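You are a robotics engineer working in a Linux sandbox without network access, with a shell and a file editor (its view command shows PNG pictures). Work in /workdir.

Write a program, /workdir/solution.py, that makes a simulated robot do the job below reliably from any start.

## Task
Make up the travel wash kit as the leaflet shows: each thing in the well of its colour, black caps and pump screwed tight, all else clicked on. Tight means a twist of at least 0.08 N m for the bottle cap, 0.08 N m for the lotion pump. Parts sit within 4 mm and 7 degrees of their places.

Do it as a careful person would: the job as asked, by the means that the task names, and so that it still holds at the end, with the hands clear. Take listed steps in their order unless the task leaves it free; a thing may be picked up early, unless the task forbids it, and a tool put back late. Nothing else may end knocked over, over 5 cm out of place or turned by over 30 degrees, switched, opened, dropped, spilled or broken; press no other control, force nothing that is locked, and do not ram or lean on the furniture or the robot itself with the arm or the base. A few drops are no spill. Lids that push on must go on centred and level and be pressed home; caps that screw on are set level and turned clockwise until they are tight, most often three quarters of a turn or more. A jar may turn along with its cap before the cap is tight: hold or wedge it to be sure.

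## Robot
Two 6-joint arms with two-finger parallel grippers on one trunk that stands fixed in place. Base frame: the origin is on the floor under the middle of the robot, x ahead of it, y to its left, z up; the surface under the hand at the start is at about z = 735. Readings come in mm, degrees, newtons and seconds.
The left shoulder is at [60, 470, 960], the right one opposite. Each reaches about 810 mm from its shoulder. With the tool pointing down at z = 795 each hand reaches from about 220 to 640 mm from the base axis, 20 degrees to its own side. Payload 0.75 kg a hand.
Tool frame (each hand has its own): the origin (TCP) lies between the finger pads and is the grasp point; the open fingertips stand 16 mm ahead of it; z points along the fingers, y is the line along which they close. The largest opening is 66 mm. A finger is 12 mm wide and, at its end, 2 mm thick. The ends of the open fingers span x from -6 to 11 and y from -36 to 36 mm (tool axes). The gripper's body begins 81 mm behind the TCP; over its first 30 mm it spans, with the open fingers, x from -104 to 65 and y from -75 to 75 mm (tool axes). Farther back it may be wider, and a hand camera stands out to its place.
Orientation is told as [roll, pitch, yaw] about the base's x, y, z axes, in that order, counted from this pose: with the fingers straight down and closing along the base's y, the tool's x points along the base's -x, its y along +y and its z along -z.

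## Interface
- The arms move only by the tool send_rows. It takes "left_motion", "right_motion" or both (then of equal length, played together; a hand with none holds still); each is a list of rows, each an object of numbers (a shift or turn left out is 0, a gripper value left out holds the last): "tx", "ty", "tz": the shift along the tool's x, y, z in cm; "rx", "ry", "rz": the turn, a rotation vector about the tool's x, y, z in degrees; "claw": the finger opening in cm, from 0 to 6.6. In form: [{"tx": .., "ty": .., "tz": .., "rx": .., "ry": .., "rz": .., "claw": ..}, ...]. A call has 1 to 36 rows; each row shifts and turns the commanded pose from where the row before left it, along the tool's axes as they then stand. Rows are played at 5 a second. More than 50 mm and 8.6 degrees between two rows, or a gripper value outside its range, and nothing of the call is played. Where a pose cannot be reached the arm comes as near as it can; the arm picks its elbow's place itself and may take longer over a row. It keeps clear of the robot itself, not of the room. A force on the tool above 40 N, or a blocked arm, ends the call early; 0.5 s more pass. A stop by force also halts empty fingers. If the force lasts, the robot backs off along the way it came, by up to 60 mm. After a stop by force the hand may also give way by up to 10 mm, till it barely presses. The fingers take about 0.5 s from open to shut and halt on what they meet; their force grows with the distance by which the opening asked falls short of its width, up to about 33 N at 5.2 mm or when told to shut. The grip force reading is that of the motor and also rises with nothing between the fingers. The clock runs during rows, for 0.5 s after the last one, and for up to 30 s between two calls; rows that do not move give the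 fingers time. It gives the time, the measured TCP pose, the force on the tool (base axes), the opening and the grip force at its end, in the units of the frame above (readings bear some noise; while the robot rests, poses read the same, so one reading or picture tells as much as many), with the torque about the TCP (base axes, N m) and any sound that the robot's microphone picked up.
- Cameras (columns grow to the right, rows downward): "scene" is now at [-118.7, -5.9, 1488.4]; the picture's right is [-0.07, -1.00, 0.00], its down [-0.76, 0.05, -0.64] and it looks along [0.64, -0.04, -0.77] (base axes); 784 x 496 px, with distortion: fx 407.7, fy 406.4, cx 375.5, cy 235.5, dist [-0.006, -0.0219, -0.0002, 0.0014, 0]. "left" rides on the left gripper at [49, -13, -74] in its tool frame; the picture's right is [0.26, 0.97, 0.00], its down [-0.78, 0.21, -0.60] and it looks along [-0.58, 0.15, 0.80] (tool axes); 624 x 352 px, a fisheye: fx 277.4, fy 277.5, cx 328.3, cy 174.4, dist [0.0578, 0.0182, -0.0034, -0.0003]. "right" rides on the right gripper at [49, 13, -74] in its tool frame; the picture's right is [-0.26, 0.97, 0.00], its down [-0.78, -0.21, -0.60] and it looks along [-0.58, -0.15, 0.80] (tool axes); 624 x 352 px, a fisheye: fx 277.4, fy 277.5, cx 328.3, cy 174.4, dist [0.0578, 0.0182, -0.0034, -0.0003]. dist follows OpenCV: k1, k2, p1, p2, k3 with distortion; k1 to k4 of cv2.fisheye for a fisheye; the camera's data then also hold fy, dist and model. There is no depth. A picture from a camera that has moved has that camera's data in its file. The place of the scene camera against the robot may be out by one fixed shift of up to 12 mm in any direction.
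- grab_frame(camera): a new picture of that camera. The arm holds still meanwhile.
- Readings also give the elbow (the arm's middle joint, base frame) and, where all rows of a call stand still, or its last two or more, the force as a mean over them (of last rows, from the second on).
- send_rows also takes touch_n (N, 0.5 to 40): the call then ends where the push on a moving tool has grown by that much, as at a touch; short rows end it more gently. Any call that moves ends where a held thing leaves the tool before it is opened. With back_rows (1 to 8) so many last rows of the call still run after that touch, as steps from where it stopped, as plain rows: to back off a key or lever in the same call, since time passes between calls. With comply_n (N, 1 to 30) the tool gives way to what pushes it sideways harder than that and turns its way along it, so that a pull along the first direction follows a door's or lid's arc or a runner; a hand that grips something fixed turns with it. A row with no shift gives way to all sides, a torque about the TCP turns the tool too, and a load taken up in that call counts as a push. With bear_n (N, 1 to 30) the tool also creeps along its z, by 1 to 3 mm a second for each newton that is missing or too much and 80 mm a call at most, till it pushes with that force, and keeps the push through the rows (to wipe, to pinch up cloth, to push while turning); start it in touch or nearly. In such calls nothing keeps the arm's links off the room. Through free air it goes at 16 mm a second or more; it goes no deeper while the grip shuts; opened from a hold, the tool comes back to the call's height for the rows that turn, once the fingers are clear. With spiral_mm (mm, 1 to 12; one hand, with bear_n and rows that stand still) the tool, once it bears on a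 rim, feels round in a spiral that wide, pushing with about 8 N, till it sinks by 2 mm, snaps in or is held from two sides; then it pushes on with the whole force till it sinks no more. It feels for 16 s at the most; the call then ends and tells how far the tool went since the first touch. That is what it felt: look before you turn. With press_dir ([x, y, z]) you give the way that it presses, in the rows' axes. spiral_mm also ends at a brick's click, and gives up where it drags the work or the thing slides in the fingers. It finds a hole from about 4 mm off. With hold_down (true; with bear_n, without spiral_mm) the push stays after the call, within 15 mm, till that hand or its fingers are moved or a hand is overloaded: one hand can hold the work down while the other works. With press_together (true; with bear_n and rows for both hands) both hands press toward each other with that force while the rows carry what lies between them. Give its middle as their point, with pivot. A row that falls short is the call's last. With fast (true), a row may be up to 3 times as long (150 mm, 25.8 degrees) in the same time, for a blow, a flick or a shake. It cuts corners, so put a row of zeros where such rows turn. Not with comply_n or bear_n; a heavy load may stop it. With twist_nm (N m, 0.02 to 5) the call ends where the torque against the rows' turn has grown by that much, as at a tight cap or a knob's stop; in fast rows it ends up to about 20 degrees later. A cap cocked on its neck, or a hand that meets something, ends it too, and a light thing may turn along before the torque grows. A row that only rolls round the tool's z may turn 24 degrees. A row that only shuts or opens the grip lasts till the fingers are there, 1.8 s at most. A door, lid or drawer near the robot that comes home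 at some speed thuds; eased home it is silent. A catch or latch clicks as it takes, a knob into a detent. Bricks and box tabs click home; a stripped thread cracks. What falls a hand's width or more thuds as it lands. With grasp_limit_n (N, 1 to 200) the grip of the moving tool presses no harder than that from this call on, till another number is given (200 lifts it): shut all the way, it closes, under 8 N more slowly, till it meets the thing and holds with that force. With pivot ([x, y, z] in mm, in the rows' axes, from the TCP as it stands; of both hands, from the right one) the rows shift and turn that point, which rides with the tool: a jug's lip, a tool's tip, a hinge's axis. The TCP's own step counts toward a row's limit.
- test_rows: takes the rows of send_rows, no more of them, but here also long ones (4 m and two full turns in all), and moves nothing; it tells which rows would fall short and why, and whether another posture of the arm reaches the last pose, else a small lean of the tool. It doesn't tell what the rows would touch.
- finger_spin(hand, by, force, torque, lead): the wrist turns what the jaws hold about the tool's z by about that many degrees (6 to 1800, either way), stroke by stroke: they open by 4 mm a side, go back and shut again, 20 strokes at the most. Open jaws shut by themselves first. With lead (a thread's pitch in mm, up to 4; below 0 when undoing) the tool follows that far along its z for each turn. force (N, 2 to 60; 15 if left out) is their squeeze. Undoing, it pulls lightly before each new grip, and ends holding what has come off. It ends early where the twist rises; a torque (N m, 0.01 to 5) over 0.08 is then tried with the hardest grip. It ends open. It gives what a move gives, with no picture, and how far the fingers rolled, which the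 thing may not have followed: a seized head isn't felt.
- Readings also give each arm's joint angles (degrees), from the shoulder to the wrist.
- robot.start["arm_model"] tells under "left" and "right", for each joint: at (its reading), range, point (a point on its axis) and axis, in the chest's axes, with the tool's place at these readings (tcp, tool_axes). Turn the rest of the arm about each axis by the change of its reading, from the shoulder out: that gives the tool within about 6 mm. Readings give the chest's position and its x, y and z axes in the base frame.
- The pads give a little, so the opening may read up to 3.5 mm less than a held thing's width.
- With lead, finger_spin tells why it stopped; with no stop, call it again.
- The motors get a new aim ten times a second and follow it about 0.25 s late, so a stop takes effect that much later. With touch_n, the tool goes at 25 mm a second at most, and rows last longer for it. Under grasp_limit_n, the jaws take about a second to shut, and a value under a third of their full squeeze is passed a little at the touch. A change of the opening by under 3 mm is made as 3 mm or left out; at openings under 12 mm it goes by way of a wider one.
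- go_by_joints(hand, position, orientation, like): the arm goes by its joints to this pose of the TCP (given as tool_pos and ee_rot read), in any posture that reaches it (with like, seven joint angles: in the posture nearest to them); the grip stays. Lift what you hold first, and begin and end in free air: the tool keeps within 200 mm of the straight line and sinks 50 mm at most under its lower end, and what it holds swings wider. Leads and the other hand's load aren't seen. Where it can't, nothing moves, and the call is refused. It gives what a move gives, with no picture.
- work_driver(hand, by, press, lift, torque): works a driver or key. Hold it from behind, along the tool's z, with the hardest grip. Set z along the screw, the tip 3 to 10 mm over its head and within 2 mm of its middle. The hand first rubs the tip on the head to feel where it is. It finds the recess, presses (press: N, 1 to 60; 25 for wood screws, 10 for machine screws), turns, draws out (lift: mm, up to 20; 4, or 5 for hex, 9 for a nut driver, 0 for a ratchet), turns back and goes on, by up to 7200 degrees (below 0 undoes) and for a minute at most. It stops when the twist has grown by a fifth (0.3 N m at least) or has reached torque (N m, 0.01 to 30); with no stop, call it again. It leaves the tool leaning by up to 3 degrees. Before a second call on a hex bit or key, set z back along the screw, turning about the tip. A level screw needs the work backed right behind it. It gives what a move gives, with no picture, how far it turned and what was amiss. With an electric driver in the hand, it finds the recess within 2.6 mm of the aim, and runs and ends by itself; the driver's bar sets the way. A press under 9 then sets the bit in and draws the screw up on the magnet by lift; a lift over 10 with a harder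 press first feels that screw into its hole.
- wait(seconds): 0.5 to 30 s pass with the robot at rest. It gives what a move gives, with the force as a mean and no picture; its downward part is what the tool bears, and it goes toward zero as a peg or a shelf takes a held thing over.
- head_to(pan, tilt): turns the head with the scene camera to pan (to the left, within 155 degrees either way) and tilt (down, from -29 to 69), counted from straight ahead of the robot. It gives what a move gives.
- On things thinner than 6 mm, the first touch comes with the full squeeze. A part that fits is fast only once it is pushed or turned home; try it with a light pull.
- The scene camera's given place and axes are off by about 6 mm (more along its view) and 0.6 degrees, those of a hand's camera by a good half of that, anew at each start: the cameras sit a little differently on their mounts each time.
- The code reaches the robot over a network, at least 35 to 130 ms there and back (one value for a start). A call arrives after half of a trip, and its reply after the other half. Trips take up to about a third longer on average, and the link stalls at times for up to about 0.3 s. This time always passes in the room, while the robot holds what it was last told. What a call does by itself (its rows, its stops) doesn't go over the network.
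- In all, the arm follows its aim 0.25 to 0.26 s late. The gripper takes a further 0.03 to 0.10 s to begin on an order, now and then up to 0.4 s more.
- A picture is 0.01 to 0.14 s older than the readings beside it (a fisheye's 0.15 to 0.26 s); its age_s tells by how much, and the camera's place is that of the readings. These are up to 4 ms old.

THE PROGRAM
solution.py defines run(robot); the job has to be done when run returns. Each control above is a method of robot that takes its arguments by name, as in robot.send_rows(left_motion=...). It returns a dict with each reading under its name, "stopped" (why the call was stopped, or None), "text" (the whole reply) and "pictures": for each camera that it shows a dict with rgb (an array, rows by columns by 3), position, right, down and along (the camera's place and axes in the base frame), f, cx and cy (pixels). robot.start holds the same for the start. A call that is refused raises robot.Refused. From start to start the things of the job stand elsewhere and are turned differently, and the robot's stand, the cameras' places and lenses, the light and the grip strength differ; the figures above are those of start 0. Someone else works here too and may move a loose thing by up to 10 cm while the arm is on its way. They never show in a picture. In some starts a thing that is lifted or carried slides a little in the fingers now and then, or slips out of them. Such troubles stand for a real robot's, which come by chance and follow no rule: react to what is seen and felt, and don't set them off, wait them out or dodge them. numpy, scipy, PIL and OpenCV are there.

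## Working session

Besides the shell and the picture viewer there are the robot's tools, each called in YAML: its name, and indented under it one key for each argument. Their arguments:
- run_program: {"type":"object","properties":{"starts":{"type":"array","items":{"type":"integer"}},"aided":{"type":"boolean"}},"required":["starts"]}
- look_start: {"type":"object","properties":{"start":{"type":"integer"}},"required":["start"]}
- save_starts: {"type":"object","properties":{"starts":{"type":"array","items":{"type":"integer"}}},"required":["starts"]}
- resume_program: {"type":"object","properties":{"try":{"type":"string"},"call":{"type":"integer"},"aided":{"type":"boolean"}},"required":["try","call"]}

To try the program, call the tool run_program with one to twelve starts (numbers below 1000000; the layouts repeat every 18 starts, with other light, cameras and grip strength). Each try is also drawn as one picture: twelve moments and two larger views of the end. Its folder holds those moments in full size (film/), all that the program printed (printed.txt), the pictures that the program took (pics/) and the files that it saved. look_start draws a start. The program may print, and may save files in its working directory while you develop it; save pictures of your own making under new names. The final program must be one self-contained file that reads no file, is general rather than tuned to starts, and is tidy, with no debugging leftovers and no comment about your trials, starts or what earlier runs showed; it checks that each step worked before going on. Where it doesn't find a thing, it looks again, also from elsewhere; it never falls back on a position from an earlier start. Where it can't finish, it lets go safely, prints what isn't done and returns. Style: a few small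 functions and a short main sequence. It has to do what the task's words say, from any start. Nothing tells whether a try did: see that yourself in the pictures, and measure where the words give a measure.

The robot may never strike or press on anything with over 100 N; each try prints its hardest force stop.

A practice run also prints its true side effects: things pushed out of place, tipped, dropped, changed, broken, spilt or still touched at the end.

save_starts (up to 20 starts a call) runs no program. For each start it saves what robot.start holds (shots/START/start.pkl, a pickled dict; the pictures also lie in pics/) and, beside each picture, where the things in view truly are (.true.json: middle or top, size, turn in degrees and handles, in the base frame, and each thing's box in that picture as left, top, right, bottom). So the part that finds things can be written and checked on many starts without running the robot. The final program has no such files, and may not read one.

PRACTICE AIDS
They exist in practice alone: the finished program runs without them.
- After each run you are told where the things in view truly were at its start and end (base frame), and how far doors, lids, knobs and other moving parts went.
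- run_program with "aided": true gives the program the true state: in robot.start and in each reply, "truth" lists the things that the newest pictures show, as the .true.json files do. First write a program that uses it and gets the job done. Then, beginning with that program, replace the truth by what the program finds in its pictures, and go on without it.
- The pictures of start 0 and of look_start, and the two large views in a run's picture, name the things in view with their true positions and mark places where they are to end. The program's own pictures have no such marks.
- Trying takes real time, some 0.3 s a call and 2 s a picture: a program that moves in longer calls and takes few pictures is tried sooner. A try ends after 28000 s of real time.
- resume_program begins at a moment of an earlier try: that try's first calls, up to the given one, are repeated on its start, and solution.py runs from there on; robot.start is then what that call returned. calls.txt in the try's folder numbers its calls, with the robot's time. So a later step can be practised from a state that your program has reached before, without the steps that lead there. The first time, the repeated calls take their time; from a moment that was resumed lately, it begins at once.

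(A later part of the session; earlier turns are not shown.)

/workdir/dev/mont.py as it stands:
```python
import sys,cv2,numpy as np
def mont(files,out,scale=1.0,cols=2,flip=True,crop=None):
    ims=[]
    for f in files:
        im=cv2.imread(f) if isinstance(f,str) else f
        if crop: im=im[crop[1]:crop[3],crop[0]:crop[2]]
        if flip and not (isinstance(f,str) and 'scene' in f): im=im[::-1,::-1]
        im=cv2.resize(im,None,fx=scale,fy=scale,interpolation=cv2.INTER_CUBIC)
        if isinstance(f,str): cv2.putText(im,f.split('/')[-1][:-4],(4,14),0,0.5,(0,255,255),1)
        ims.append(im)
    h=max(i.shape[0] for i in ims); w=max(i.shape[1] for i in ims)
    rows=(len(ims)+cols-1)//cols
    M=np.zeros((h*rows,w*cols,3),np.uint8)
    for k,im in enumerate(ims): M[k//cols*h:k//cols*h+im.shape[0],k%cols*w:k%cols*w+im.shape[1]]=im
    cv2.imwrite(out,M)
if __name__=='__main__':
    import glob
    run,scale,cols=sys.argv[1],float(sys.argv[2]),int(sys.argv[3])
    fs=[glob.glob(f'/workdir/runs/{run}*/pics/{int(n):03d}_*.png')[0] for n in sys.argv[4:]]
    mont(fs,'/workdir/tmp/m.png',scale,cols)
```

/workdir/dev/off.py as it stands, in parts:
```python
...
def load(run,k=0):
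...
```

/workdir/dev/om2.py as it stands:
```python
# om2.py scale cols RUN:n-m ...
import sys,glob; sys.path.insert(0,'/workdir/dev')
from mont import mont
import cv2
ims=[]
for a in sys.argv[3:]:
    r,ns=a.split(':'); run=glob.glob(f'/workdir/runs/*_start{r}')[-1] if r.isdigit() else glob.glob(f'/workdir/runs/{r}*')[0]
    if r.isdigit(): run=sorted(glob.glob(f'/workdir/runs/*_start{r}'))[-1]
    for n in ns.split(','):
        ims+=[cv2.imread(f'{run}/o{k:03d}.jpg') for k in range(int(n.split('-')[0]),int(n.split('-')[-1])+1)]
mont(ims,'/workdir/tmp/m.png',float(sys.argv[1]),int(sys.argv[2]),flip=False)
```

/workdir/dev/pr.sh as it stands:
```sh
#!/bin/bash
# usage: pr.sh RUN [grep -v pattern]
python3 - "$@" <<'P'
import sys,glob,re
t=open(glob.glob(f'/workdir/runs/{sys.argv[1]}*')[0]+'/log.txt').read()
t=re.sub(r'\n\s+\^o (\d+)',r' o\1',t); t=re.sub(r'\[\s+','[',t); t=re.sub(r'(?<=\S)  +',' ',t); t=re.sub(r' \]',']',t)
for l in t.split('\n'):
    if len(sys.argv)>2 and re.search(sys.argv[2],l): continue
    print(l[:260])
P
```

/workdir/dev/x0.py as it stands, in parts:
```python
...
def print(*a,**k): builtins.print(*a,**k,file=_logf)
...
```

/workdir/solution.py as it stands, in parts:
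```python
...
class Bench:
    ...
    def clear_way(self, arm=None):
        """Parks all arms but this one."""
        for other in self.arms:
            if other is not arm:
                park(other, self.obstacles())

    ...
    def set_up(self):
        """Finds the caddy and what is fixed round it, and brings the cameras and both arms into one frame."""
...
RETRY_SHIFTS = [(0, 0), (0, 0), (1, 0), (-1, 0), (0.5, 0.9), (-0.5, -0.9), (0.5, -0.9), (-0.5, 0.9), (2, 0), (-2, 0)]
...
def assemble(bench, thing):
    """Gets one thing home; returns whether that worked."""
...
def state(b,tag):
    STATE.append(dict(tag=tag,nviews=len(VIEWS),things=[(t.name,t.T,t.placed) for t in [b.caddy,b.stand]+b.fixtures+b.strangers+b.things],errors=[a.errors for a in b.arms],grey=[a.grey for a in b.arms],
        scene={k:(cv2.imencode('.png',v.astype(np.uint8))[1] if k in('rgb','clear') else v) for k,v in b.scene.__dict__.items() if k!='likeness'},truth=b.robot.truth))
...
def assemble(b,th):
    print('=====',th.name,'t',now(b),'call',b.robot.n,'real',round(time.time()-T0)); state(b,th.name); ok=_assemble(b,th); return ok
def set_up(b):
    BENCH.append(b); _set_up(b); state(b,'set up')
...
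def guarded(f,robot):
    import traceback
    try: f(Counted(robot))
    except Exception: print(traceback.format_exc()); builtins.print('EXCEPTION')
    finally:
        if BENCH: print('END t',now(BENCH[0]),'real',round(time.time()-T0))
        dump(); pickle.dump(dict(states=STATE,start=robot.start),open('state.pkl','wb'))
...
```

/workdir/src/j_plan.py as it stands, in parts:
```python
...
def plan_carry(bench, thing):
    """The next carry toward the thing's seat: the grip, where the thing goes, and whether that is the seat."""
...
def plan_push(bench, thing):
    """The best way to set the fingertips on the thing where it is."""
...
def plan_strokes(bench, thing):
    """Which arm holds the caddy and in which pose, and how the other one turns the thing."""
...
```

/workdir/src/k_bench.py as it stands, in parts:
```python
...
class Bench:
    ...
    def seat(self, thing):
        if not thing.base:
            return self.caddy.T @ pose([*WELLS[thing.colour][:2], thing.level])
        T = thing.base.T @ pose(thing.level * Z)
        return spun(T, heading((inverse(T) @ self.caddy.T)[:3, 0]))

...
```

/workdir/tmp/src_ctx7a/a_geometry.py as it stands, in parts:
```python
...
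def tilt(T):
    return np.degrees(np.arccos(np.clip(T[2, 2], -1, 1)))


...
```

```bash
cd /workdir && cat dev/build.py dev/x0.py dev/x11.py dev/x10.py dev/off.py dev/g3.py dev/sm.sh dev/sec.sh dev/ed.py; sed -n 1,60p dev/lib.py
```

```text
import glob,sys
parts=[open(f).read().rstrip('\n') for f in sorted(glob.glob('/workdir/src/*.py'))]+[open('/workdir/dev/'+f+'.py').read() for f in sys.argv[1:] if f!='final']
s='\n\n\n'.join(parts)+'\n'
if 'final' in sys.argv: s=''.join(l for l in s.splitlines(True) if '#DBG' not in l)
compile(s,'solution.py','exec'); open('/workdir/solution.py','w').write(s); print(len(s.splitlines()),'lines')
import pickle, time
np.set_printoptions(precision=2, suppress=True, linewidth=220)
LOG=[]
import builtins
_logf=open('log.txt','a',buffering=1)
def print(*a,**k): builtins.print(*a,**k,file=_logf)
def show(arm,tag,target=None):
    r=arm.reply; s=arm.side; T=arm.tool
    aimq=backward(s,arm.aim,arm.read)
    txt=[l for l in r['text'].split('\n') if any(w in l.lower() for w in ('sound','click','heard','felt','went','stop','thud','crack'))]
    print(tag,'t',r['time'],'p',T[:3,3],*(('err',T[:3,3]-target[:3,3],to_rotvec(T[:3,:3]@target[:3,:3].T)) if target is not None else ()),'F',np.array(r.get(s+'_mean force',r[s+'_contact_force'])),'M',np.array(r[s+'_moment']),'w',arm.width,r[s+'_grip_force'],r['stopped'] or '')
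    LOG.append((tag,dict(side=s,read=arm.read.copy(),q=arm.q,aim=arm.aim.copy(),aimq=aimq,target=target,way=arm.way.copy(),r={k:v for k,v in r.items() if k not in('truth','pictures')})))
def dump(): pickle.dump(SENT,open('sent.pkl','wb')); pickle.dump(LOG,open('log.pkl','wb')); pickle.dump((VIEWS,DRAWN),open('views.pkl','wb'))
NPIC=[0]
def draw(view,thing,T):
    E=placed(T,thing.outline(apply(inverse(T),view.eye))); im=cv2.resize(np.clip((view.rgb[...,::-1]/255)**.75*255,0,255).astype(np.uint8),None,fx=2,fy=2,interpolation=cv2.INTER_CUBIC)
    uv=view.pixels(E[:,0])*2+.5
    for u in uv: cv2.circle(im,(int(u[0]*16),int(u[1]*16)),10,(255,0,0),-1,cv2.LINE_AA,4)
    c=np.clip(uv.mean(0),[250,220],[998,484]).astype(int) if len(uv) else np.array([624,352])
    im=im[c[1]-220:c[1]+220,c[0]-250:c[0]+250][::-1,::-1].copy(); cv2.putText(im,f'{NPIC[0]} {thing.name}',(4,16),0,.55,(0,255,255),1)
    cv2.imwrite(f'o{NPIC[0]:03d}.jpg',im); DRAWN.append((len(VIEWS)-1,thing.name,T)); print('        ^o',NPIC[0]); NPIC[0]+=1
DRAWN=[]
class Counted:
    def __init__(s,robot,n=0): s.robot=robot; s.start=robot.start; s.Refused=robot.Refused; s.n=n; s.truth=None
    def __getattr__(s,k):
        f=getattr(s.robot,k)
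        def g(**kw):
            s.n+=1; r=f(**kw); s.truth=r.get('truth',s.truth)
            if k!='grab_frame':
                for l in r['text'].split('\n'):
                    if not any(l.startswith(w) for w in ('left_','right_','time','chest','head pan','Truly','truly')) and l.strip() and 'joints allow' not in l and 'stops so far' not in l.lower(): print('      TEXT',s.n,l[:260])
            return r
        return g
def report(view,thing,prior,fitted):
    T,share,count=fitted
    print("      see",thing.name,(T-prior)[:3,3],to_rotvec(T[:3,:3]@prior[:3,:3].T),round(share,2),count); draw(view,thing,T)
VIEWS=[]
_look=Arm.look
def look(self):
    v=_look(self); w=copy.copy(v); w.rgb=cv2.imencode('.jpg',np.clip(v.rgb+.5,0,255).astype(np.uint8),[1,97,cv2.IMWRITE_JPEG_SAMPLING_FACTOR,cv2.IMWRITE_JPEG_SAMPLING_FACTOR_444])[1]; w.clear=cv2.imencode('.png',v.clear.astype(np.uint8))[1]; w.n=NPIC[0]; w.__dict__.pop('likeness',0); w.side=self.side; VIEWS.append(w.__dict__); return v
Arm.look=look
def snap(a,tag=''):
    v=a.look(); im=cv2.resize(np.clip((v.rgb[...,::-1]/255)**.75*255,0,255).astype(np.uint8),None,fx=2,fy=2,interpolation=cv2.INTER_CUBIC)
    c=np.clip(v.pixels(apply(a.tool,FINGERTIP))*2,[250,220],[998,484]).astype(int)
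    im=im[c[1]-220:c[1]+220,c[0]-250:c[0]+250][::-1,::-1].copy(); cv2.putText(im,f'{NPIC[0]} {tag}',(4,16),0,.55,(0,255,255),1)
    cv2.imwrite(f'o{NPIC[0]:03d}.jpg',im); print('      #o',NPIC[0],tag); NPIC[0]+=1; return v

SENT=[]
_send=Arm.send
def send(self,rows,**o):
    r=_send(self,rows,**o); SENT.append((self.side,'send',self.read.copy(),backward(self.side,self.aim,self.read),self.way.copy(),self.push.copy(),self.width,len(rows))); return r
Arm.send=send
_anchor=Arm.anchor
def anchor(self):
    _anchor(self); SENT.append((self.side,'anchor',self.read.copy(),backward(self.side,self.aim,self.read),self.way.copy(),self.push.copy(),self.width,0))
Arm.anchor=anchor
def tr(b,*names):
    print('   TRUTH',*[f"{t['name'][:12]} {t['centre']} y{t['yaw']} t{t['tilt']};" for t in b.robot.truth if any(n in t['name'] for n in names) and t['centre'][2]>750]) if getattr(b.robot,'truth',None) else 0

_run=run; _assemble=assemble; _set_up=Bench.set_up; STATE=[]; BENCH=[]
def state(b,tag):
    STATE.append(dict(tag=tag,nviews=len(VIEWS),things=[(t.name,t.T,t.placed) for t in [b.caddy,b.stand]+b.fixtures+b.strangers+b.things],errors=[a.errors for a in b.arms],grey=[a.grey for a in b.arms],
        scene={k:(cv2.imencode('.png',v.astype(np.uint8))[1] if k in('rgb','clear') else v) for k,v in b.scene.__dict__.items() if k!='likeness'},truth=b.robot.truth))
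def now(b): return max(a.reply['time'] for a in b.arms)
def assemble(b,th):
    print('=====',th.name,'t',now(b),'call',b.robot.n,'real',round(time.time()-T0)); state(b,th.name); ok=_assemble(b,th); return ok
def set_up(b):
    BENCH.append(b); _set_up(b); state(b,'set up')
Bench.set_up=set_up
T0=time.time()
def guarded(f,robot):
    import traceback
    try: f(Counted(robot))
    except Exception: print(traceback.format_exc()); builtins.print('EXCEPTION')
    finally:
        if BENCH: print('END t',now(BENCH[0]),'real',round(time.time()-T0))
        dump(); pickle.dump(dict(states=STATE,start=robot.start),open('state.pkl','wb'))
def run(robot): guarded(_run,robot)
ATTEMPTS=3; RETRY_SHIFTS=RETRY_SHIFTS[:6]
def whole(robot):
    b=Bench(robot); b.set_up()
    for t in b.things:
        if t.base and not t.base.placed: continue
        try: assemble(b,t)
        except robot.Refused as e: print('REFUSED',e); recover(b)
    b.clear_way(); state(b,'end')
def run(robot): guarded(whole,robot)
ATTEMPTS=2; RETRY_SHIFTS=RETRY_SHIFTS[:6]
def second_half(robot):
    b=Bench(robot); b.set_up()
    for t in b.things[:3]: b.fixtures.insert(0,Thing('virtual',box(17,17,0,100),T=b.seat(t)))
    for t in b.things[9:]:
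        if t.base and not t.base.placed: continue
        try: assemble(b,t)
        except robot.Refused as e: print('REFUSED',e); recover(b)
    b.clear_way(); state(b,'end')
def run(robot): guarded(second_half,robot)
# offline bench from a run's state.pkl
import sys,pickle; sys.path.insert(0,'/workdir/dev')
from lib import *
class FakeRobot:
    class Refused(Exception): pass
    def __init__(s,start): s.start=start
def load(run,k=0):
    run=sorted(glob.glob(f'/workdir/runs/{run}'))[-1]
    P=pickle.load(open(run+'/state.pkl','rb')); V,_=pickle.load(open(run+'/views.pkl','rb'))
    st=P['states'][k] if isinstance(k,int) else [s for s in P['states'] if s['tag']==k][0]
    b=Bench(FakeRobot(P['start']))
    b.fixtures=[Thing('leaflet',LEAFLET),Thing('leaflet',LEAFLET),Thing('wall',box(100,2000,0,2000))]
    for t,(n,T,p) in zip([b.caddy,b.stand]+b.fixtures+b.strangers+b.things,st['things']): t.T,t.placed=T,p
    for a,e,g in zip(b.arms,st['errors'],st['grey']): a.errors,a.grey=e,g
    b.scene=mkview(st['scene']); own,other=b.fixtures[:2]
    on_table, aside = TABLE[..., 0] > own.T[0, 3] - 335, other.T[1, 3] - TABLE[..., 1]
    b.ours, b.theirs = on_table & (aside > 170), on_table & (aside < 350)
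    b.views=[mkview(v) for v in V]; b.truth=P['start'].get('truth',[]); b.P=P; b.run=run
    for v in b.views:
        a=b.arms[v.side=='right']; v.T=a.camera(v.read,a.errors); v.grey=a.grey
    return b
def show_all(b,v,things,scale=2):
    im=None
    for th in things:
        if th.T is not None and th.shape.high<500: im=overlay(v,placed(th.T,th.shape.outline(apply(inverse(th.T),v.eye))),scale=scale,im=im)
    return im
# offline planning of the whole job
import sys,re,io,contextlib; sys.path.insert(0,'/workdir/dev')
argv=sys.argv; sys.argv=['','h']; exec(open('/workdir/dev/g2.py').read()); 
for S in argv[1:]:
    b=from21(int(S)) if int(S)<27 else load(f'022_start{S}')
    f=f'/workdir/tmp/found{S}.pkl'
    try: Ts=pickle.load(open(f,'rb'))
    except Exception:
        for t in b.things+b.strangers+[b.stand]: t.T=None
        with contextlib.redirect_stdout(io.StringIO()): b.search(b.things+b.strangers,b.views[12:18])
        Ts=[t.T for t in b.things+b.strangers+[b.stand]]; pickle.dump(Ts,open(f,'wb'))
    for t,T in zip(b.things+b.strangers+[b.stand],Ts): t.T=T
    out=[]; t0=time.time()
    for th in b.things:
        buf=io.StringIO()
        with contextlib.redirect_stdout(buf):
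            try:
                for k in range(3):
                    grip,goal,final=plan_carry(b,th); th.T=goal
                    if final: break
                th.placed=True
                if th.fixing=='screw': plan_strokes(b,th)
            except Trouble as e: print('  plan',th.name,'FAIL',e); th.T=b.seat(th); th.placed=True
        L=buf.getvalue().strip().split('\n'); w=th.name.split()[-1]
        out.append(w+':'+'>'.join('FAIL' if 'FAIL' in l else (lambda m:f'{m[2][0]}{m[3]}'+('' if float(m[4])==th.holds[0][0] else '*')+('' if float(m[5])-float(m[4])>10 else 'n')+f'({m[1]})')(re.search(r' ([\d.]+) (left|right) (-?\d+) w (\S+) (\S+)',l)) if 'plan' in l else (lambda m:f'S{m[1][0]}{m[2]}/{m[3]}')(re.search(r'(left|right) (\d+) \(.*, (\d+)',l)) for l in L))
    print(S,*out,'t',round(time.time()-t0),flush=True)
#!/bin/bash
# usage: sm.sh RUN  -> one compact line per thing
python3 - "$@" <<'P'
import sys,glob,re
for d in sorted(glob.glob(f'/workdir/runs/{sys.argv[1]}*')):
    out=['--- '+d.split('/')[-1]]
    for l in open(d+'/log.txt'):
        l=l.rstrip()
        if l.startswith('====='): m=re.match(r'===== (.*) t (\d+)',l); out.append(f'{m[1][-11:]}@{m[2]}')
        elif m:=re.match(r'  plan .* ([\d.]+) (left|right) (\d+) w .* (True|False)',l): out[-1]+=f' {m[2][0].upper()}{m[3]}'+('' if m[4]=='True' else '>stage')
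        elif m:=re.match(r'   INSPECT .* (True|False) \[(.*)\] ([\d.]+)',l): out[-1]+=f' z{float(m[2].split()[2]):.1f}/t{m[3]}' if m[1]=='True' else ' unseen'
        elif m:=re.match(r'\s+#o (\d+) blocked',l): out[-1]+=f' BLOCK(o{m[1]})'
        elif m:=re.match(r'\s+press (\d+)',l): out[-1]=re.sub(r' p\d+( snap)?$',r'\1',out[-1])+f' p{m[1]}'
        elif m:=re.match(r'\s+left (-?\d+) (True|False)',l): out[-1]+=f' {m[1]}{"!" if m[2]=="True" else ""}' if int(m[1])<60 or m[2]=='True' else ''
        elif m:=re.match(r'\s+TEXT \d+ (.*)',l): out[-1]+=' snap' if m[1]=='heard: snap' else f' <{m[1][:75]}>'
        elif m:=re.match(r'\s+hollow ([-\d.e]+)',l): out[-1]+=f' h{float(m[1]):.2f}'

        elif re.match(r'[a-zA-Z]',l): out[-1]+=' ['+(l.split(': ')[-1] if l[0].islower() else l)[:90]+']'
    print(' | '.join(out))
P
#!/bin/bash
# usage: sec.sh RUN nth-section(1..) maxlines [drop regex]
bash /workdir/dev/pr.sh $1 "search|TRUTH$|${4:-travel}" | awk -v n=$2 '/=====/{k++} k==n' | sed 's/ t [0-9.]* p \[[^]]*\]//; s/drift \(\[[^]]*\]\).*/d \1/; s/^ *//; s/glide miss/g/; s/\(\.[0-9]\)[0-9]\([] ]\)/\1\2/g; s/stopped in row.*//' | cut -c1-150 | head -$3
def sub(p,a,b):
    p='/workdir/src/'+p.removesuffix('.py')+'.py' if '/' not in p else p
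    s=open(p).read(); assert s.count(a)>=1,(p,a); open(p,'w').write(s.replace(a,b))
def between(p,a,b,new):
    p='/workdir/src/'+p.removesuffix('.py')+'.py' if '/' not in p else p
    s=open(p).read(); i=s.index(a); j=s.index(b,i) if b else len(s); open(p,'w').write(s[:i]+new+s[j:])
import glob, pickle, sys, time, json
for _f in sorted(glob.glob('/workdir/src/*.py')): exec(compile(open(_f).read(), _f, 'exec'))
sys.path.insert(0,'/workdir/dev')
from mont import mont
np.set_printoptions(precision=2, suppress=True, linewidth=200)
def reading_pose(side, r):
    return pose(r[side+'_tool_pos'], Rotation.from_euler('xyz', r[side+'_ee_rot'], degrees=True).as_matrix() @ DOWN)
def reading_q(side, r):
    q=np.delete(np.array(r[side+'_joint angles']),2)*([-1,1,1,-1,1,-1] if side=='left' else 1)
    return q
def truth_caddy(truth):
    t=[t for t in truth if 'caddy' in t['name']][0]
    return pose(np.array(t['centre'])+[0,0,16],turn(Z,t['yaw']))
def mkview(d):
    v=View.__new__(View); v.__dict__.update(d)
    if v.rgb.ndim==1: v.rgb,v.clear=cv2.imdecode(v.rgb,1),cv2.imdecode(v.clear,0)
    v.rgb=v.rgb.astype(np.float32); v.clear=v.clear.astype(np.float32); return v
def survey_data(S):
    run=sorted(glob.glob(f'/workdir/runs/02[1-9]_start{S}/data.pkl'))[-1][:-9]
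    D=pickle.load(open(run+'/data.pkl','rb')); V,_=pickle.load(open(run+'/views.pkl','rb')); D['views']=[mkview(v) for v in V]; return D
def sv(S):
    D=pickle.load(open(f'/workdir/tmp/sv{S}.pkl','rb')); D['views']=[mkview(v) for v in D['views']]; return D
def reg_scene(D,k=1,C=None):
    v=View(D['scene'][k][0])
    G=search_caddy(v,pose([480,0,767],turn(Z,-90)),220,range(-20,21,4),(1,))
    T,share,n=fit_caddy(v,G,(8,8,8,.6,.6,3),(4,3,2,2)); v.T=(D['caddy'] if C is None else C)@inverse(T)@v.T; return v
def overlay(v,edges,scale=2,colour=(255,0,0),im=None):
    if im is None: im=cv2.resize(np.clip((v.rgb[...,::-1]/255)**.8*255,0,255).astype(np.uint8),None,fx=scale,fy=scale,interpolation=cv2.INTER_CUBIC)
    for u in v.pixels(edges[:,0])*scale+(scale-1)/2: cv2.circle(im,(int(u[0]*16),int(u[1]*16)),12,colour,-1,cv2.LINE_AA,4)
    return im
def true_things(D):
    """things with true poses in the calibrated frame"""
    truth=list(D['truth'])
    for tr in [x[1] for x in D['scene']]+D['hand_truth']:
        for t in tr:
            if not any(t['name']==u['name'] and np.linalg.norm(np.subtract(t['centre'],u['centre']))<5 for u in truth): truth.append(t)
    things=kit(); used=set(); S=D['caddy']@inverse(truth_caddy(truth))
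    for th in things:
        for i,t in enumerate(truth):
            if t['name']==th.name and i not in used:
                used.add(i); c=np.array(t['centre'])
                if t['tilt']>45: th.T=S@pose(c,turn(Z,t['yaw'])@turn(Y,90))@pose(-Z*(th.shape.low+th.shape.high)/2)
                else: th.T=S@pose([c[0],c[1],788 if 'head' in th.name else TABLE_Z],turn(Z,t['yaw']))
                th.truth=t; break
    return things
```

```bash
cd /workdir && cat dev/g2.py; cat > dev/g5.py <<'E'
# offline planning of the whole job from logged set-ups
import sys,re,io,contextlib; sys.path.insert(0,'/workdir/dev')
from off import *
import lib
for run in sys.argv[1:]:
    b=load(run,0); out=[]; t0=time.time()
    for th in b.things:
        if th.T is None: out.append(th.name+':NONE'); th.T=b.seat(th); th.placed=True; continue
        buf=io.StringIO(); t1=time.time()
        with contextlib.redirect_stdout(buf):
            try:
                for k in range(3):
                    grip,goal,final=plan_carry(b,th); th.T=goal
                    if final: break
                th.placed=True
                if th.fixing=='screw': plan_strokes(b,th)
                else:
                    g=plan_push(b,th); print('  push',g.arm.side[0],round(180-tilt(g.hand)))
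            except Trouble as e: print('  FAIL',e); th.T=b.seat(th); th.placed=True
        print(th.name,round(time.time()-t1,1),re.sub(r'\s+',' ',re.sub(r'\[.*?\]','',buf.getvalue().replace(th.name,''))))
E
python3 dev/g5.py 025_start47 025_start50
```

```text
# offline set-up search on stored runs: g2.py MODE starts...
import sys,re,io,contextlib; sys.path.insert(0,'/workdir/dev')
from off import *
mode=sys.argv[1]
def from21(S):
    D=sv(S); sc=reg_scene(D); sc.grey=caddy_grey(sc,D['caddy'])
    for k,v in enumerate(D['views']): v.grey=caddy_grey(D['views'][0 if v.side=='left' else 6],D['caddy'])
    b=load('022_start27'); b.caddy.T=D['caddy']; b.scene=sc; own,other=search_leaflets(sc,b.caddy.T)
    b.fixtures=[own,other,Thing("wall", box(100, 2000, 0, 2000), T=pose([own.T[0, 3] + 295, 0, 0]))]
    on_table, aside = TABLE[..., 0] > own.T[0, 3] - 335, other.T[1, 3] - TABLE[..., 1]
    b.ours, b.theirs = on_table & (aside > 170), on_table & (aside < 350)
    b.views=D['views']; b.truth=[t.truth for t in true_things(D) if t.T is not None]+[t for t in D['truth'] if 'caddy' in t['name']]
    return b
for S in sys.argv[2:]:
    b=from21(int(S)) if S.isdigit() and int(S)<27 else load(f'*_start{S}' if S.isdigit() else S)
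    for t in b.things+b.strangers+[b.stand]: t.T=None
    t0=time.time(); buf=io.StringIO()
    with contextlib.redirect_stdout(buf): b.search(b.things+b.strangers,b.views[(0 if 'c' in mode else 12):18])
    log=buf.getvalue(); Sx=b.caddy.T@inverse(truth_caddy(b.truth)); out=[]
    for th in b.things:
        tr=[t for t in b.truth if t['name']==th.name]
        if th.T is None: out.append(th.name+' NONE')
        elif tr:
            m=th.middle; t=min(tr,key=lambda t:np.linalg.norm(apply(Sx,t['centre'])-m)); e=np.linalg.norm((apply(Sx,t['centre'])-m)[:2])
            y=(heading(th.T[:3,0])-t['yaw']+90)%180-90 if th.square else (heading(th.T[:3,2])-t['yaw']+180)%360-180 if th.shape is PUMP else 0
            if e>7 or abs(y)>8: out.append(f'{th.name} {e:.0f}mm {y:.0f}deg')
    low=[l.strip()[7:] for l in log.split('\n') if 'search' in l and 'neigh' not in l and (m:=re.search(r'(\d\.\d\d)@',l)) and float(m[1])<1.0]
    print(S,out,low,'strangers',sum(t.T is not None for t in b.strangers),'t',round(time.time()-t0))
    if 'v' in mode: print(log)
shampoo bottle 0.2  plan 7.0 left 48 w 34 49 -96 -90 True push l 36 
conditioner bottle 7.0  plan 4.9 left 12 w 34 49 -25 -40 False plan 2.4 right 30 w 34 49 -40 -90 True push r 24 
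lotion bottle 5.1  plan 3.4 left 0 w 34 49 -148 -120 False plan 1.1 right 24 w 34 49 60 90 True push r 12 
bottle nozzle 0.4  plan 4.7 left 30 w 19.4 34.4 -27 -45 True push l 36 
bottle nozzle 0.5  plan 3.7 right 24 w 19.4 34.4 27 36 True push r 24 
lotion pump 5.7  plan 5.7 right 72 w 31 46 -89 36 True strokes right 18 84 96 helper 30 1.21 
bottle cap 5.1  plan 4.2 left 42 w 28 43 -18 -54 True strokes left 42 -6 78 helper 15 0.83 
bottle cap 5.7  plan 2.6 right 24 w 28 43 63 36 True strokes right 30 90 96 helper 60 1.03 
pump cover 0.4  plan 2.1 right 12 w 31 46 81 36 True push r 18 
day cream pot 0.5  plan 3.0 left 18 w 38 53 -54 -45 True push l 18 
night cream pot 0.5  plan 2.9 right 18 w 38 53 63 36 True push r 18 
toothbrush handle 0.6  plan 0.5 right 12 w 20 35 18 9 True push r 6 
lip balm 0.6  plan 1.6 right 30 w 20 35 63 63 True push r 6 
pot lid 0.5  plan 5.0 left 18 w 39 54 63 -45 True push l 18 
pot lid 0.5  plan 5.8 left 30 w 39 54 -135 -54 True push r 18 
toothbrush head 0.5  plan 4.9 right 6 w 13 28 -75 -90 True push r 12 
brush cover 0.6  plan 5.6 right 78 w 22 37 24 36 True push r 12 
shampoo bottle 0.2  plan 1.7 left 18 w 34 49 -31 -89 True push l 18 
conditioner bottle 4.4  plan 3.0 left 0 w 34 49 -115 -120 False plan 0.8 right 18 w 34 49 60 91 True push r 12 
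lotion bottle 4.1  plan 3.7 left 24 w 34 49 -96 180 False plan 0.6 right 0 w 34 49 0 91 True push r 6 
bottle nozzle 0.5  plan 3.1 left 18 w 19.4 34.4 -54 -44 True push l 18 
bottle nozzle 0.4  plan 5.5 left 30 w 19.4 34.4 -144 -53 True push r 12 
lotion pump 6.5  plan 5.6 right 66 w 31 46 86 28 True strokes right 6 84 96 helper 15 1.27 
bottle cap 5.2  plan 2.4 left 18 w 28 43 -72 -44 True strokes left 24 0 96 helper 15 1.23 
bottle cap 6.4  plan 4.4 left 36 w 28 43 -162 -53 True strokes right 18 90 96 helper 60 1.22 
pump cover 0.8  plan 1.3 right 6 w 31 46 72 37 True push r 6 
day cream pot 1.0  plan 3.4 right 18 w 38 53 72 46 True push l 6 
night cream pot 1.0  plan 3.5 left 24 w 38 53 -18 -44 True push r 6 
toothbrush handle 1.1  plan 0.7 right 18 w 20 35 63 19 True push r 0 
lip balm 0.8  plan 0.5 right 12 w 20 35 54 46 True push r 6 
pot lid 0.6  plan 3.7 left 6 w 39 54 -45 -53 True push l 6 
pot lid 0.8  plan 4.7 left 18 w 39 54 27 -53 True push r 6 
toothbrush head 0.6  plan 4.8 right 6 w 13 28 -71 -89 True push r 0 
brush cover 0.8  plan 5.5 right 78 w 22 37 70 37 True push r 6 
```

```bash
cd /workdir && cat > dev/x12.py <<'E'
ATTEMPTS=2; RETRY_SHIFTS=RETRY_SHIFTS[:4]
def part(robot):
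    b=Bench(robot); b.set_up()
    k=int(abs(robot.start['left_tool_pos'][0])*10)%2
    print('variant',k)
    for i in ([0,3,6],[2,5,8])[k]:
        t=b.things[i]
        if not assemble(b,t): break
        if i==3:
            t.fast=False; assemble(b,t)
    b.clear_way(); state(b,'end')
def run(robot): guarded(part,robot)
E
python3 - <<'E'
import re
s=open('/workdir/dev/sm.sh').read()
s=s.replace("""elif m:=re.match(r'\\s+press (\\d+)',l): out[-1]=re.sub(r' p\\d+( snap)?$',r'\\1',out[-1])+f' p{m[1]}'""","""elif m:=re.match(r'\\s+down (\\d+)',l): out[-1]=re.sub(r' p\\d+( snap)?$',r'\\1',out[-1])+f' p{m[1]}'
        elif m:=re.match(r'\\s+#o (\\d+) pushed',l): out[-1]+=f' PUSHED(o{m[1]})'""")
open('/workdir/dev/sm.sh','w').write(s)
E
grep -n "down\|PUSHED" dev/sm.sh; python3 dev/build.py x0 x12; python3 -m pyflakes solution.py 2>&1 | head; (python3 dev/g2.py h 025_start47 025_start48 025_start49 025_start50 025_start51 025_start52 024_start43 024_start44 024_start45 024_start46 > tmp/g2.out 2>&1 &)
```

```text
13:        elif m:=re.match(r'\s+down (\d+)',l): out[-1]=re.sub(r' p\d+( snap)?$',r'\1',out[-1])+f' p{m[1]}'
14:        elif m:=re.match(r'\s+#o (\d+) pushed',l): out[-1]+=f' PUSHED(o{m[1]})'
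1987 lines
python3.13: No module named pyflakes
```

run_program:
  starts: [53,54,55,56,57,58]
  aided: true

```text
start 53: the program ran to its end; ended at 572 s after 289 calls; force stops 0; side effects: none; picture: runs/026_start53/film.png
truly, at the start (base frame, mm): wash kit caddy middle [495.0, -17.0, 751.0], turned -93.0 degrees; shampoo bottle middle [324.0, 194.0, 774.0], turned -139.0 degrees; conditioner bottle middle [489.0, 216.0, 774.0], turned -96.0 degrees; lotion bottle middle [607.0, 406.0, 774.0], turned 111.0 degrees; day cream pot middle [350.0, -84.0, 750.0], turned -180.0 degrees; night cream pot middle [370.0, 133.0, 750.0], turned 91.0 degrees; toothbrush handle middle [325.0, -134.0, 770.0], turned -70.0 degrees; lip balm middle [471.0, 144.0, 766.0], turned 92.0 degrees; bottle nozzle middle [316.0, 22.0, 743.0], turned -77.0 degrees; bottle cap middle [443.0, 294.0, 747.0], turned -130.0 degrees; bottle nozzle middle [368.0, 249.0, 743.0], turned 68.0 degrees; bottle cap middle [589.0, 292.0, 747.0], turned 135.0 degrees; pot lid middle [424.0, 363.0, 740.0], turned -60.0 degrees; pot lid middle [578.0, 224.0, 740.0], turned -121.0 degrees; lotion pump middle [379.0, 11.0, 750.0], turned 69.0 degrees; pump cover middle [304.0, -21.0, 747.0], turned -2.0 degrees
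truly, at the end (base frame, mm): wash kit caddy middle [496.0, -17.0, 751.0], turned -92.0 degrees; shampoo bottle middle [324.0, 194.0, 774.0], turned -139.0 degrees; conditioner bottle middle [489.0, 216.0, 774.0], turned -96.0 degrees; lotion bottle middle [527.0, -84.0, 780.0], turned -92.0 degrees; day cream pot middle [350.0, -84.0, 750.0], turned -180.0 degrees; night cream pot middle [370.0, 133.0, 750.0], turned 91.0 degrees; toothbrush handle middle [325.0, -134.0, 770.0], turned -70.0 degrees; lip balm middle [471.0, 144.0, 766.0], turned 92.0 degrees; bottle nozzle middle [316.0, 22.0, 743.0], turned -77.0 degrees; bottle cap middle [443.0, 294.0, 747.0], turned -130.0 degrees; bottle nozzle middle [368.0, 249.0, 743.0], turned 68.0 degrees; bottle cap middle [589.0, 292.0, 747.0], turned 135.0 degrees; pot lid middle [424.0, 363.0, 740.0], turned -60.0 degrees; pot lid middle [578.0, 224.0, 740.0], turned -121.0 degrees; lotion pump middle [392.0, 16.0, 756.0], turned 4.0 degrees; pump cover middle [304.0, -21.0, 747.0], turned -2.0 degrees

start 54: the program ran to its end; ended at 824 s after 464 calls; force stops 1, the hardest at 52 N; side effects: none; picture: runs/026_start54/film.png
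truly, at the start (base frame, mm): wash kit caddy middle [459.0, -71.0, 751.0], turned -89.0 degrees; shampoo bottle middle [376.0, 338.0, 774.0], turned 157.0 degrees; conditioner bottle middle [396.0, 172.0, 774.0], turned -65.0 degrees; lotion bottle middle [341.0, -44.0, 774.0], turned -143.0 degrees; day cream pot middle [336.0, -131.0, 750.0], turned 9.0 degrees; night cream pot middle [274.0, -157.0, 750.0], turned 88.0 degrees; toothbrush handle middle [251.0, -304.0, 770.0], turned -58.0 degrees; lip balm middle [265.0, -1.0, 766.0], turned 93.0 degrees; bottle nozzle middle [348.0, 114.0, 743.0], turned -118.0 degrees; bottle cap middle [531.0, 309.0, 747.0], turned 20.0 degrees; bottle nozzle middle [411.0, 96.0, 743.0], turned 122.0 degrees; bottle cap middle [335.0, 167.0, 747.0], turned -128.0 degrees; pot lid middle [296.0, 273.0, 740.0], turned 49.0 degrees; pot lid middle [575.0, 207.0, 740.0], turned 82.0 degrees; lotion pump middle [298.0, -332.0, 750.0], turned -87.0 degrees; pump cover middle [404.0, -314.0, 747.0], turned -77.0 degrees
truly, at the end (base frame, mm): wash kit caddy middle [459.0, -71.0, 751.0], turned -88.0 degrees; shampoo bottle middle [376.0, 338.0, 774.0], turned 157.0 degrees; conditioner bottle middle [396.0, 172.0, 774.0], turned -65.0 degrees; lotion bottle middle [419.0, -299.0, 774.0], turned -87.0 degrees; day cream pot middle [336.0, -131.0, 750.0], turned 9.0 degrees; night cream pot middle [274.0, -157.0, 750.0], turned 88.0 degrees; toothbrush handle middle [251.0, -304.0, 770.0], turned -58.0 degrees; lip balm middle [265.0, -1.0, 766.0], turned 93.0 degrees; bottle nozzle middle [348.0, 114.0, 743.0], turned -118.0 degrees; bottle cap middle [531.0, 309.0, 747.0], turned 20.0 degrees; bottle nozzle middle [411.0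, 96.0, 743.0], turned 122.0 degrees; bottle cap middle [335.0, 167.0, 747.0], turned -128.0 degrees; pot lid middle [296.0, 273.0, 740.0], turned 49.0 degrees; pot lid middle [575.0, 207.0, 740.0], turned 82.0 degrees; lotion pump middle [419.0, -299.0, 797.0], turned 40.0 degrees; pump cover middle [419.0, -299.0, 830.0], turned -69.0 degrees

start 55: the simulator could not run this start; take another

start 56: the program ran to its end; ended at 454 s after 235 calls; force stops 0; side effects: none; picture: runs/026_start56/film.png
truly, at the start (base frame, mm): wash kit caddy middle [450.0, -101.0, 751.0], turned -89.0 degrees; shampoo bottle middle [560.0, 261.0, 774.0], turned -63.0 degrees; conditioner bottle middle [363.0, 165.0, 774.0], turned 5.0 degrees; lotion bottle middle [443.0, 236.0, 774.0], turned 88.0 degrees; day cream pot middle [288.0, -186.0, 750.0], turned -110.0 degrees; night cream pot middle [274.0, 211.0, 750.0], turned -142.0 degrees; toothbrush handle middle [352.0, -375.0, 770.0], turned -75.0 degrees; lip balm middle [502.0, -247.0, 766.0], turned -170.0 degrees; bottle nozzle middle [400.0, 40.0, 743.0], turned -90.0 degrees; bottle cap middle [287.0, -56.0, 747.0], turned 0.0 degrees; bottle nozzle middle [364.0, 270.0, 743.0], turned -172.0 degrees; bottle cap middle [294.0, 148.0, 747.0], turned 175.0 degrees; pot lid middle [338.0, 35.0, 740.0], turned 156.0 degrees; pot lid middle [555.0, 161.0, 740.0], turned -64.0 degrees; lotion pump middle [315.0, -296.0, 750.0], turned -132.0 degrees; pump cover middle [494.0, -409.0, 747.0], turned -6.0 degrees
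truly, at the end (base frame, mm): wash kit caddy middle [450.0, -102.0, 751.0], turned -89.0 degrees; shampoo bottle middle [560.0, 261.0, 774.0], turned -63.0 degrees; conditioner bottle middle [363.0, 165.0, 774.0], turned 5.0 degrees; lotion bottle middle [485.0, -168.0, 780.0], turned -89.0 degrees; day cream pot middle [288.0, -186.0, 750.0], turned -110.0 degrees; night cream pot middle [274.0, 211.0, 750.0], turned -142.0 degrees; toothbrush handle middle [352.0, -375.0, 770.0], turned -75.0 degrees; lip balm middle [502.0, -247.0, 766.0], turned -170.0 degrees; bottle nozzle middle [400.0, 40.0, 743.0], turned -90.0 degrees; bottle cap middle [287.0, -56.0, 747.0], turned 0.0 degrees; bottle nozzle middle [364.0, 270.0, 743.0], turned -172.0 degrees; bottle cap middle [294.0, 148.0, 747.0], turned 175.0 degrees; pot lid middle [338.0, 35.0, 740.0], turned 156.0 degrees; pot lid middle [555.0, 161.0, 740.0], turned -64.0 degrees; lotion pump middle [419.0, -145.0, 781.0], turned -11.0 degrees; pump cover middle [494.0, -409.0, 747.0], turned -6.0 degrees

start 57: the program ran to its end; ended at 719 s after 412 calls; force stops 0; side effects: none; picture: runs/026_start57/film.png
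truly, at the start (base frame, mm): wash kit caddy middle [501.0, -34.0, 751.0], turned -91.0 degrees; shampoo bottle middle [539.0, 257.0, 774.0], turned -36.0 degrees; conditioner bottle middle [391.0, 146.0, 774.0], turned 34.0 degrees; lotion bottle middle [744.0, 263.0, 774.0], turned 121.0 degrees; day cream pot middle [478.0, 251.0, 750.0], turned -179.0 degrees; night cream pot middle [387.0, 76.0, 750.0], turned -167.0 degrees; toothbrush handle middle [408.0, -60.0, 770.0], turned 0.0 degrees; lip balm middle [344.0, -212.0, 766.0], turned 99.0 degrees; bottle nozzle middle [406.0, 261.0, 743.0], turned 15.0 degrees; bottle cap middle [360.0, -34.0, 747.0], turned -120.0 degrees; bottle nozzle middle [292.0, 150.0, 743.0], turned -113.0 degrees; bottle cap middle [323.0, -142.0, 747.0], turned 69.0 degrees; pot lid middle [347.0, 292.0, 740.0], turned -163.0 degrees; pot lid middle [300.0, 402.0, 740.0], turned 1.0 degrees; lotion pump middle [480.0, -247.0, 750.0], turned 106.0 degrees; pump cover middle [675.0, -296.0, 747.0], turned -21.0 degrees
truly, at the end (base frame, mm): wash kit caddy middle [501.0, -35.0, 751.0], turned -92.0 degrees; shampoo bottle middle [538.0, 29.0, 780.0], turned -95.0 degrees; conditioner bottle middle [391.0, 146.0, 774.0], turned 34.0 degrees; lotion bottle middle [744.0, 263.0, 774.0], turned 121.0 degrees; day cream pot middle [478.0, 251.0, 750.0], turned -179.0 degrees; night cream pot middle [387.0, 76.0, 750.0], turned -167.0 degrees; toothbrush handle middle [408.0, -60.0, 770.0], turned 0.0 degrees; lip balm middle [344.0, -212.0, 766.0], turned 99.0 degrees; bottle nozzle middle [406.0, 261.0, 743.0], turned 15.0 degrees; bottle cap middle [538.0, 29.0, 820.0], turned 73.0 degrees; bottle cap middle [323.0, -142.0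, 747.0], turned 69.0 degrees; pot lid middle [347.0, 292.0, 740.0], turned -163.0 degrees; pot lid middle [300.0, 402.0, 740.0], turned 1.0 degrees; lotion pump middle [480.0, -247.0, 750.0], turned 106.0 degrees; pump cover middle [675.0, -296.0, 747.0], turned -21.0 degrees; toothbrush head middle [525.0, -289.0, 809.0], turned -84.0 degrees

start 58: the program ran to its end; ended at 451 s after 227 calls; force stops 0; side effects: none; picture: runs/026_start58/film.png
truly, at the start (base frame, mm): wash kit caddy middle [499.0, 2.0, 751.0], turned -92.0 degrees; shampoo bottle middle [527.0, 221.0, 774.0], turned -1.0 degrees; conditioner bottle middle [447.0, 259.0, 774.0], turned 51.0 degrees; lotion bottle middle [389.0, 198.0, 774.0], turned 77.0 degrees; day cream pot middle [346.0, -245.0, 750.0], turned 160.0 degrees; night cream pot middle [315.0, 96.0, 750.0], turned -162.0 degrees; toothbrush handle middle [392.0, 20.0, 770.0], turned -21.0 degrees; lip balm middle [477.0, -256.0, 766.0], turned -94.0 degrees; bottle nozzle middle [288.0, 155.0, 743.0], turned 178.0 degrees; bottle cap middle [383.0, -69.0, 747.0], turned 141.0 degrees; bottle nozzle middle [488.0, 363.0, 743.0], turned -27.0 degrees; bottle cap middle [312.0, 256.0, 747.0], turned -108.0 degrees; pot lid middle [303.0, 318.0, 740.0], turned -47.0 degrees; pot lid middle [574.0, 293.0, 740.0], turned -128.0 degrees; lotion pump middle [477.0, -186.0, 750.0], turned 135.0 degrees; pump cover middle [454.0, -326.0, 747.0], turned 105.0 degrees
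truly, at the end (base frame, mm): wash kit caddy middle [499.0, 2.0, 751.0], turned -92.0 degrees; shampoo bottle middle [527.0, 221.0, 774.0], turned -1.0 degrees; conditioner bottle middle [447.0, 259.0, 774.0], turned 51.0 degrees; lotion bottle middle [531.0, -65.0, 780.0], turned -92.0 degrees; day cream pot middle [346.0, -245.0, 750.0], turned 160.0 degrees; night cream pot middle [315.0, 96.0, 750.0], turned -162.0 degrees; toothbrush handle middle [392.0, 20.0, 770.0], turned -21.0 degrees; lip balm middle [477.0, -256.0, 766.0], turned -94.0 degrees; bottle nozzle middle [288.0, 155.0, 743.0], turned 178.0 degrees; bottle cap middle [383.0, -69.0, 747.0], turned 141.0 degrees; bottle nozzle middle [488.0, 363.0, 743.0], turned -27.0 degrees; bottle cap middle [312.0, 256.0, 747.0], turned -108.0 degrees; pot lid middle [303.0, 318.0, 740.0], turned -47.0 degrees; pot lid middle [574.0, 293.0, 740.0], turned -128.0 degrees; lotion pump middle [470.0, -181.0, 757.0], turned 167.0 degrees; pump cover middle [454.0, -326.0, 747.0], turned 105.0 degrees
```

```bash
cd /workdir; bash dev/sm.sh 026; cat tmp/g2.out
```

```text
--- 026_start53 [variant 1] | tion bottle@143 L0>stage p0 R24 p1 z-1.0/t0.4 | lotion pump@286 L72 BLOCK(o42) BLOCK(o47) BLOCK(o52) BLOCK(o57) [it does not go into its seat] p0 L72 BLOCK(o82) BLOCK(o85) BLOCK(o89) BLOCK(o92) [it does not go into its seat] p0 [END t 571.7 real 2251]
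--- 026_start54 [variant 1] | tion bottle@139 R0 p1 z-1.2/t0.9 | lotion pump@223 R66 p5 -20 -50 -80 -110! -140! -170 -200 z-0.0/t2.5 | pump cover@628 R6 p6 BLOCK(o85) snap p8 BLOCK(o94) BLOCK(o100) BLOCK(o104) [it does not go into its seat] <stopped in row 14 (right hand): the force on the tool passed its limit at 5> [it is nowhere to be seen] [END t 824.3 real 2978]
--- 026_start55
--- 026_start56 [variant 1] | tion bottle@139 L0>stage p0 R12 p1 z-0.9/t0.4 | lotion pump@312 R54 BLOCK(o22) BLOCK(o25) BLOCK(o29) BLOCK(o33) [it does not go into its seat] [it is nowhere to be seen] [END t 453.7 real 1866]
--- 026_start57 [variant 0] | mpoo bottle@138 L30 p2 z-1.2/t0.9 | ttle nozzle@221 L24 snap p5 z0.2/t0.4 | ttle nozzle@301 p14 PUSHED(o27) z-0.0/t0.3 | bottle cap@357 L24 p6 -20 -50 -80! -110! -140! -170! -200! z0.2/t0.6 [END t 719.1 real 2794]
--- 026_start58 [variant 1] | tion bottle@135 L0>stage p0 R24 p1 z-1.6/t1.8 | lotion pump@298 R72 BLOCK(o33) BLOCK(o38) BLOCK(o43) BLOCK(o48) [it does not go into its seat] p0 R72 [it is not where it was] [END t 450.9 real 1878]
025_start47 [] [] strangers 6 t 30
025_start48 ['bottle nozzle 8mm 0deg', 'bottle nozzle 7mm 0deg'] [] strangers 6 t 34
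025_start49 [] ['toothbrush head 0.84@551,-364 0.80@534,-359'] strangers 6 t 35
025_start50 [] [] strangers 6 t 35
025_start51 ['bottle nozzle 8mm 0deg'] [] strangers 6 t 51
025_start52 ['shampoo bottle 9mm -56deg', 'bottle nozzle 99mm 0deg'] ['shampoo bottle 0.96@316,143 0.59@345,145'] strangers 6 t 1279
Traceback (most recent call last):
  File "/workdir/dev/g2.py", line 15, in <module>
    b=from21(int(S)) if S.isdigit() and int(S)<27 else load(f'*_start{S}' if S.isdigit() else S)
                                                       ~~~~^^^^^^^^^^^^^^^^^^^^^^^^^^^^^^^^^^^^^
  File "/workdir/dev/off.py", line 9, in load
    P=pickle.load(open(run+'/state.pkl','rb')); V,_=pickle.load(open(run+'/views.pkl','rb'))
                                                                ~~~~^^^^^^^^^^^^^^^^^^^^^^^
FileNotFoundError: [Errno 2] No such file or directory: '/workdir/runs/024_start43/views.pkl'
```

```bash
cd /workdir && bash dev/sec.sh 026_start53 2 75
```

```text
===== lotion pump t 286.0 call 163 real 1685
caddy [-0. -0.7 -0.8] [-0.0 0.0 0.0] 0.9 402
plan lotion pump 8.1 left 72 w 31 46 -14 -64 [529.4 -77.4 806.0] True
see lotion pump [2.4 -0.6 -1.9] [-0.2 0.1 -0.5] 0.9 115 o14
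g [-0.6 -0.9 -0.3] d [-0.4 -0.6 -0.2]
see lotion pump [1.6 -0.8 -2.8] [-0.9 0.3 -0.5] 0.9 137 o15
g [-0.3 1.2 0.2] d [-0.7 0.2 -0.1]
g [-0.2 -0.6 0.6] d [-0.9 -0.2 0.3]
see lotion pump [1.9 -0.1 -2.3] [-0.4 0.2 -0.5] 0.8 156 o16
g [-0.5 -0.3 0.7] d [-1.3 -0.5 0.9]
g [0.2 0.2 -1.8] d [-1.1 -0.3 -0.3]
gripped err [0.6 -1.4 -1.4] [0.4 -0.4 -0.3] F [-6.6 7.5 3.7] M [0. -0.1 -0.0] w 29.5 32.9 
see lotion pump [-0.9 -0.8 -0.8] [-0.2 0.1 -0.1] 0.8 128 o17
see lotion pump [-0.2 -0.0 0.3] [-1.4 -0.4 -0.] 0.6 105 o18
see lotion pump [-0.1 0.1 -0.0] [-0.3 -0.0 -0.] 0.6 105 o19
caddy [0. 0. 0.0] [-0. -0. -0.] 0.0 0
caddy [0. 0. 0.0] [-0. -0. -4.] 0.0 0
caddy [0. 0. 0.0] [-0. -0. 4.] 0.0 0
see lotion bottle [2.6 -1.3 1.3] [0. -0. -0.] 0.7 93 o20
see lotion bottle [-0.1 0.6 -0.4] [-0.4 -0.1 0.0] 0.5 80 o21
see lotion pump [0.1 -0.4 -0.0] [-0.3 0.1 0.] 0.6 92 o22
see lotion pump [1.2 -2.0 0.7] [-1.7 -0.7 0.0] 0.7 114 o23
caddy [0.2 0.9 -1.3] [-0.0 0. 0.4] 1.0 27
caddy [0.3 -0.0 -1.3] [-0.0 -0.0 -3.0] 0.6 19
caddy [0.5 -1.8 -1.3] [-0.0 -0.0 4.2] 0.7 22
see lotion bottle [1. -1.3 -1.7] [0. 0. 0.] 0.7 103 o24
see lotion bottle [0.1 0.6 -0.3] [-0.2 -0.3 0.3] 0.7 192 o25
see lotion pump [0.0 0.0 -0.0] [0.1 0.1 0.] 0.7 114 o26
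see lotion pump [-0.0 0.0 0.] [0.0 0.0 -0.] 0.7 114 o27
caddy [0. 0. 0.4] [-0. -0. -0.] 0.0 0
caddy [0. 0. 0.4] [-0. -0. -4.] 0.0 0
caddy [0. 0. 0.4] [-0. -0. 4.] 0.0 0
see lotion bottle [-0. 0. 0.] [0. 0. -0.] 0.0 0 o28
see lotion bottle [0.1 0.6 -0.3] [-0.1 -0.3 0.3] 0.7 193 o29
g [-1.6 -0.8 -2.0] d [-1.1 -0.6 -1.4]
see lotion pump [0.0 0.1 -0.1] [0.3 0.0 0.] 0.7 114 o30
see lotion pump [-0.0 0.1 -0.0] [0.0 -0.0 0.] 0.7 116 o31
caddy [0. 0. 0.4] [-0. -0. -0.] 0.0 0
caddy [0. 0. 0.4] [-0. -0. -4.] 0.0 0
caddy [0. 0. 0.4] [-0. -0. 4.] 0.0 0
see lotion bottle [0. 0. 0.] [-0. 0. 0.] 0.0 0 o32
see lotion bottle [0.2 0.6 -0.3] [-0.1 -0.3 0.2] 0.7 192 o33
g [-1.5 -0.4 -0.4] d [-2.2 -0.9 -1.7]
see lotion pump [0.0 0.0 -0.0] [0.3 0.0 0.] 0.7 109 o34
see lotion pump [0.0 -0.0 0.0] [0.0 -0.0 -0.] 0.7 111 o35
caddy [0. 0. 0.4] [-0. -0. -0.] 0.0 0
caddy [0. 0. 0.4] [-0. -0. -4.] 0.0 0
caddy [0. 0. 0.4] [-0. -0. 4.] 0.0 0
see lotion bottle [-0.9 0.1 0.0] [0. 0. 0.] 0.8 15 o36
see lotion bottle [0.1 0.5 -0.2] [-0.2 -0.3 0.1] 0.7 203 o37
g [1.9 -4.8 28.4] d [-0.8 -4.3 6.]
see lotion pump [0.1 0.4 -0.3] [2.4 0.5 0.0] 0.6 98 o38
see lotion pump [-1.2 1.8 0.8] [4.9 2.2 0.0] 0.7 100 o39
caddy [0. 0. 0.4] [-0. -0. -0.] 0.0 0
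caddy [0. 0. 0.4] [-0. -0. -4.] 0.0 0
caddy [0. 0. 0.4] [-0. -0. 4.] 0.0 0
see lotion bottle [0.2 0.5 -0.1] [0. 0. -0.] 1.0 9 o40
see lotion bottle [0.2 0.5 -0.2] [-0.1 -0.3 0.1] 0.7 207 o41
#o 42 blocked
see lotion pump [-0.0 0.0 0.0] [0.2 0.2 0.0] 0.6 95 o43
see lotion pump [-0.5 0.8 -0.4] [-1.1 -0.5 -0.0] 0.6 92 o44
caddy [0. 0. 0.5] [-0. -0. -0.] 0.0 0
caddy [0. 0. 0.5] [-0. -0. -4.] 0.0 0
caddy [0. 0. 0.5] [-0. -0. 4.] 0.0 0
see lotion bottle [-0.3 -0.4 0.0] [0. -0. 0.] 1.0 9 o45
see lotion bottle [0.2 0.5 -0.2] [-0.1 -0.3 0.1] 0.7 219 o46
#o 47 blocked
see lotion pump [0. -0.0 0.0] [0.3 0.3 0.0] 0.6 94 o48
see lotion pump [0.1 -0.1 -0.] [0.2 0.2 0.0] 0.7 101 o49
caddy [0. 0. 0.5] [-0. -0. -0.] 0.0 0
caddy [0. 0. 0.5] [-0. -0. -4.] 0.0 0
caddy [0. 0. 0.5] [-0. -0. 4.] 0.0 0
see lotion bottle [0.2 0.7 -0.1] [0. 0. -0.] 1.0 10 o50
see lotion bottle [0.2 0.5 -0.2] [-0.0 -0.2 0.0] 0.7 232 o51
#o 52 blocked
```

```bash
cd /workdir && python3 dev/om2.py 0.8 4 026_start53:17,19,20,23,24,27,35,39,42,47,52,57
```

```text
(no output)
```

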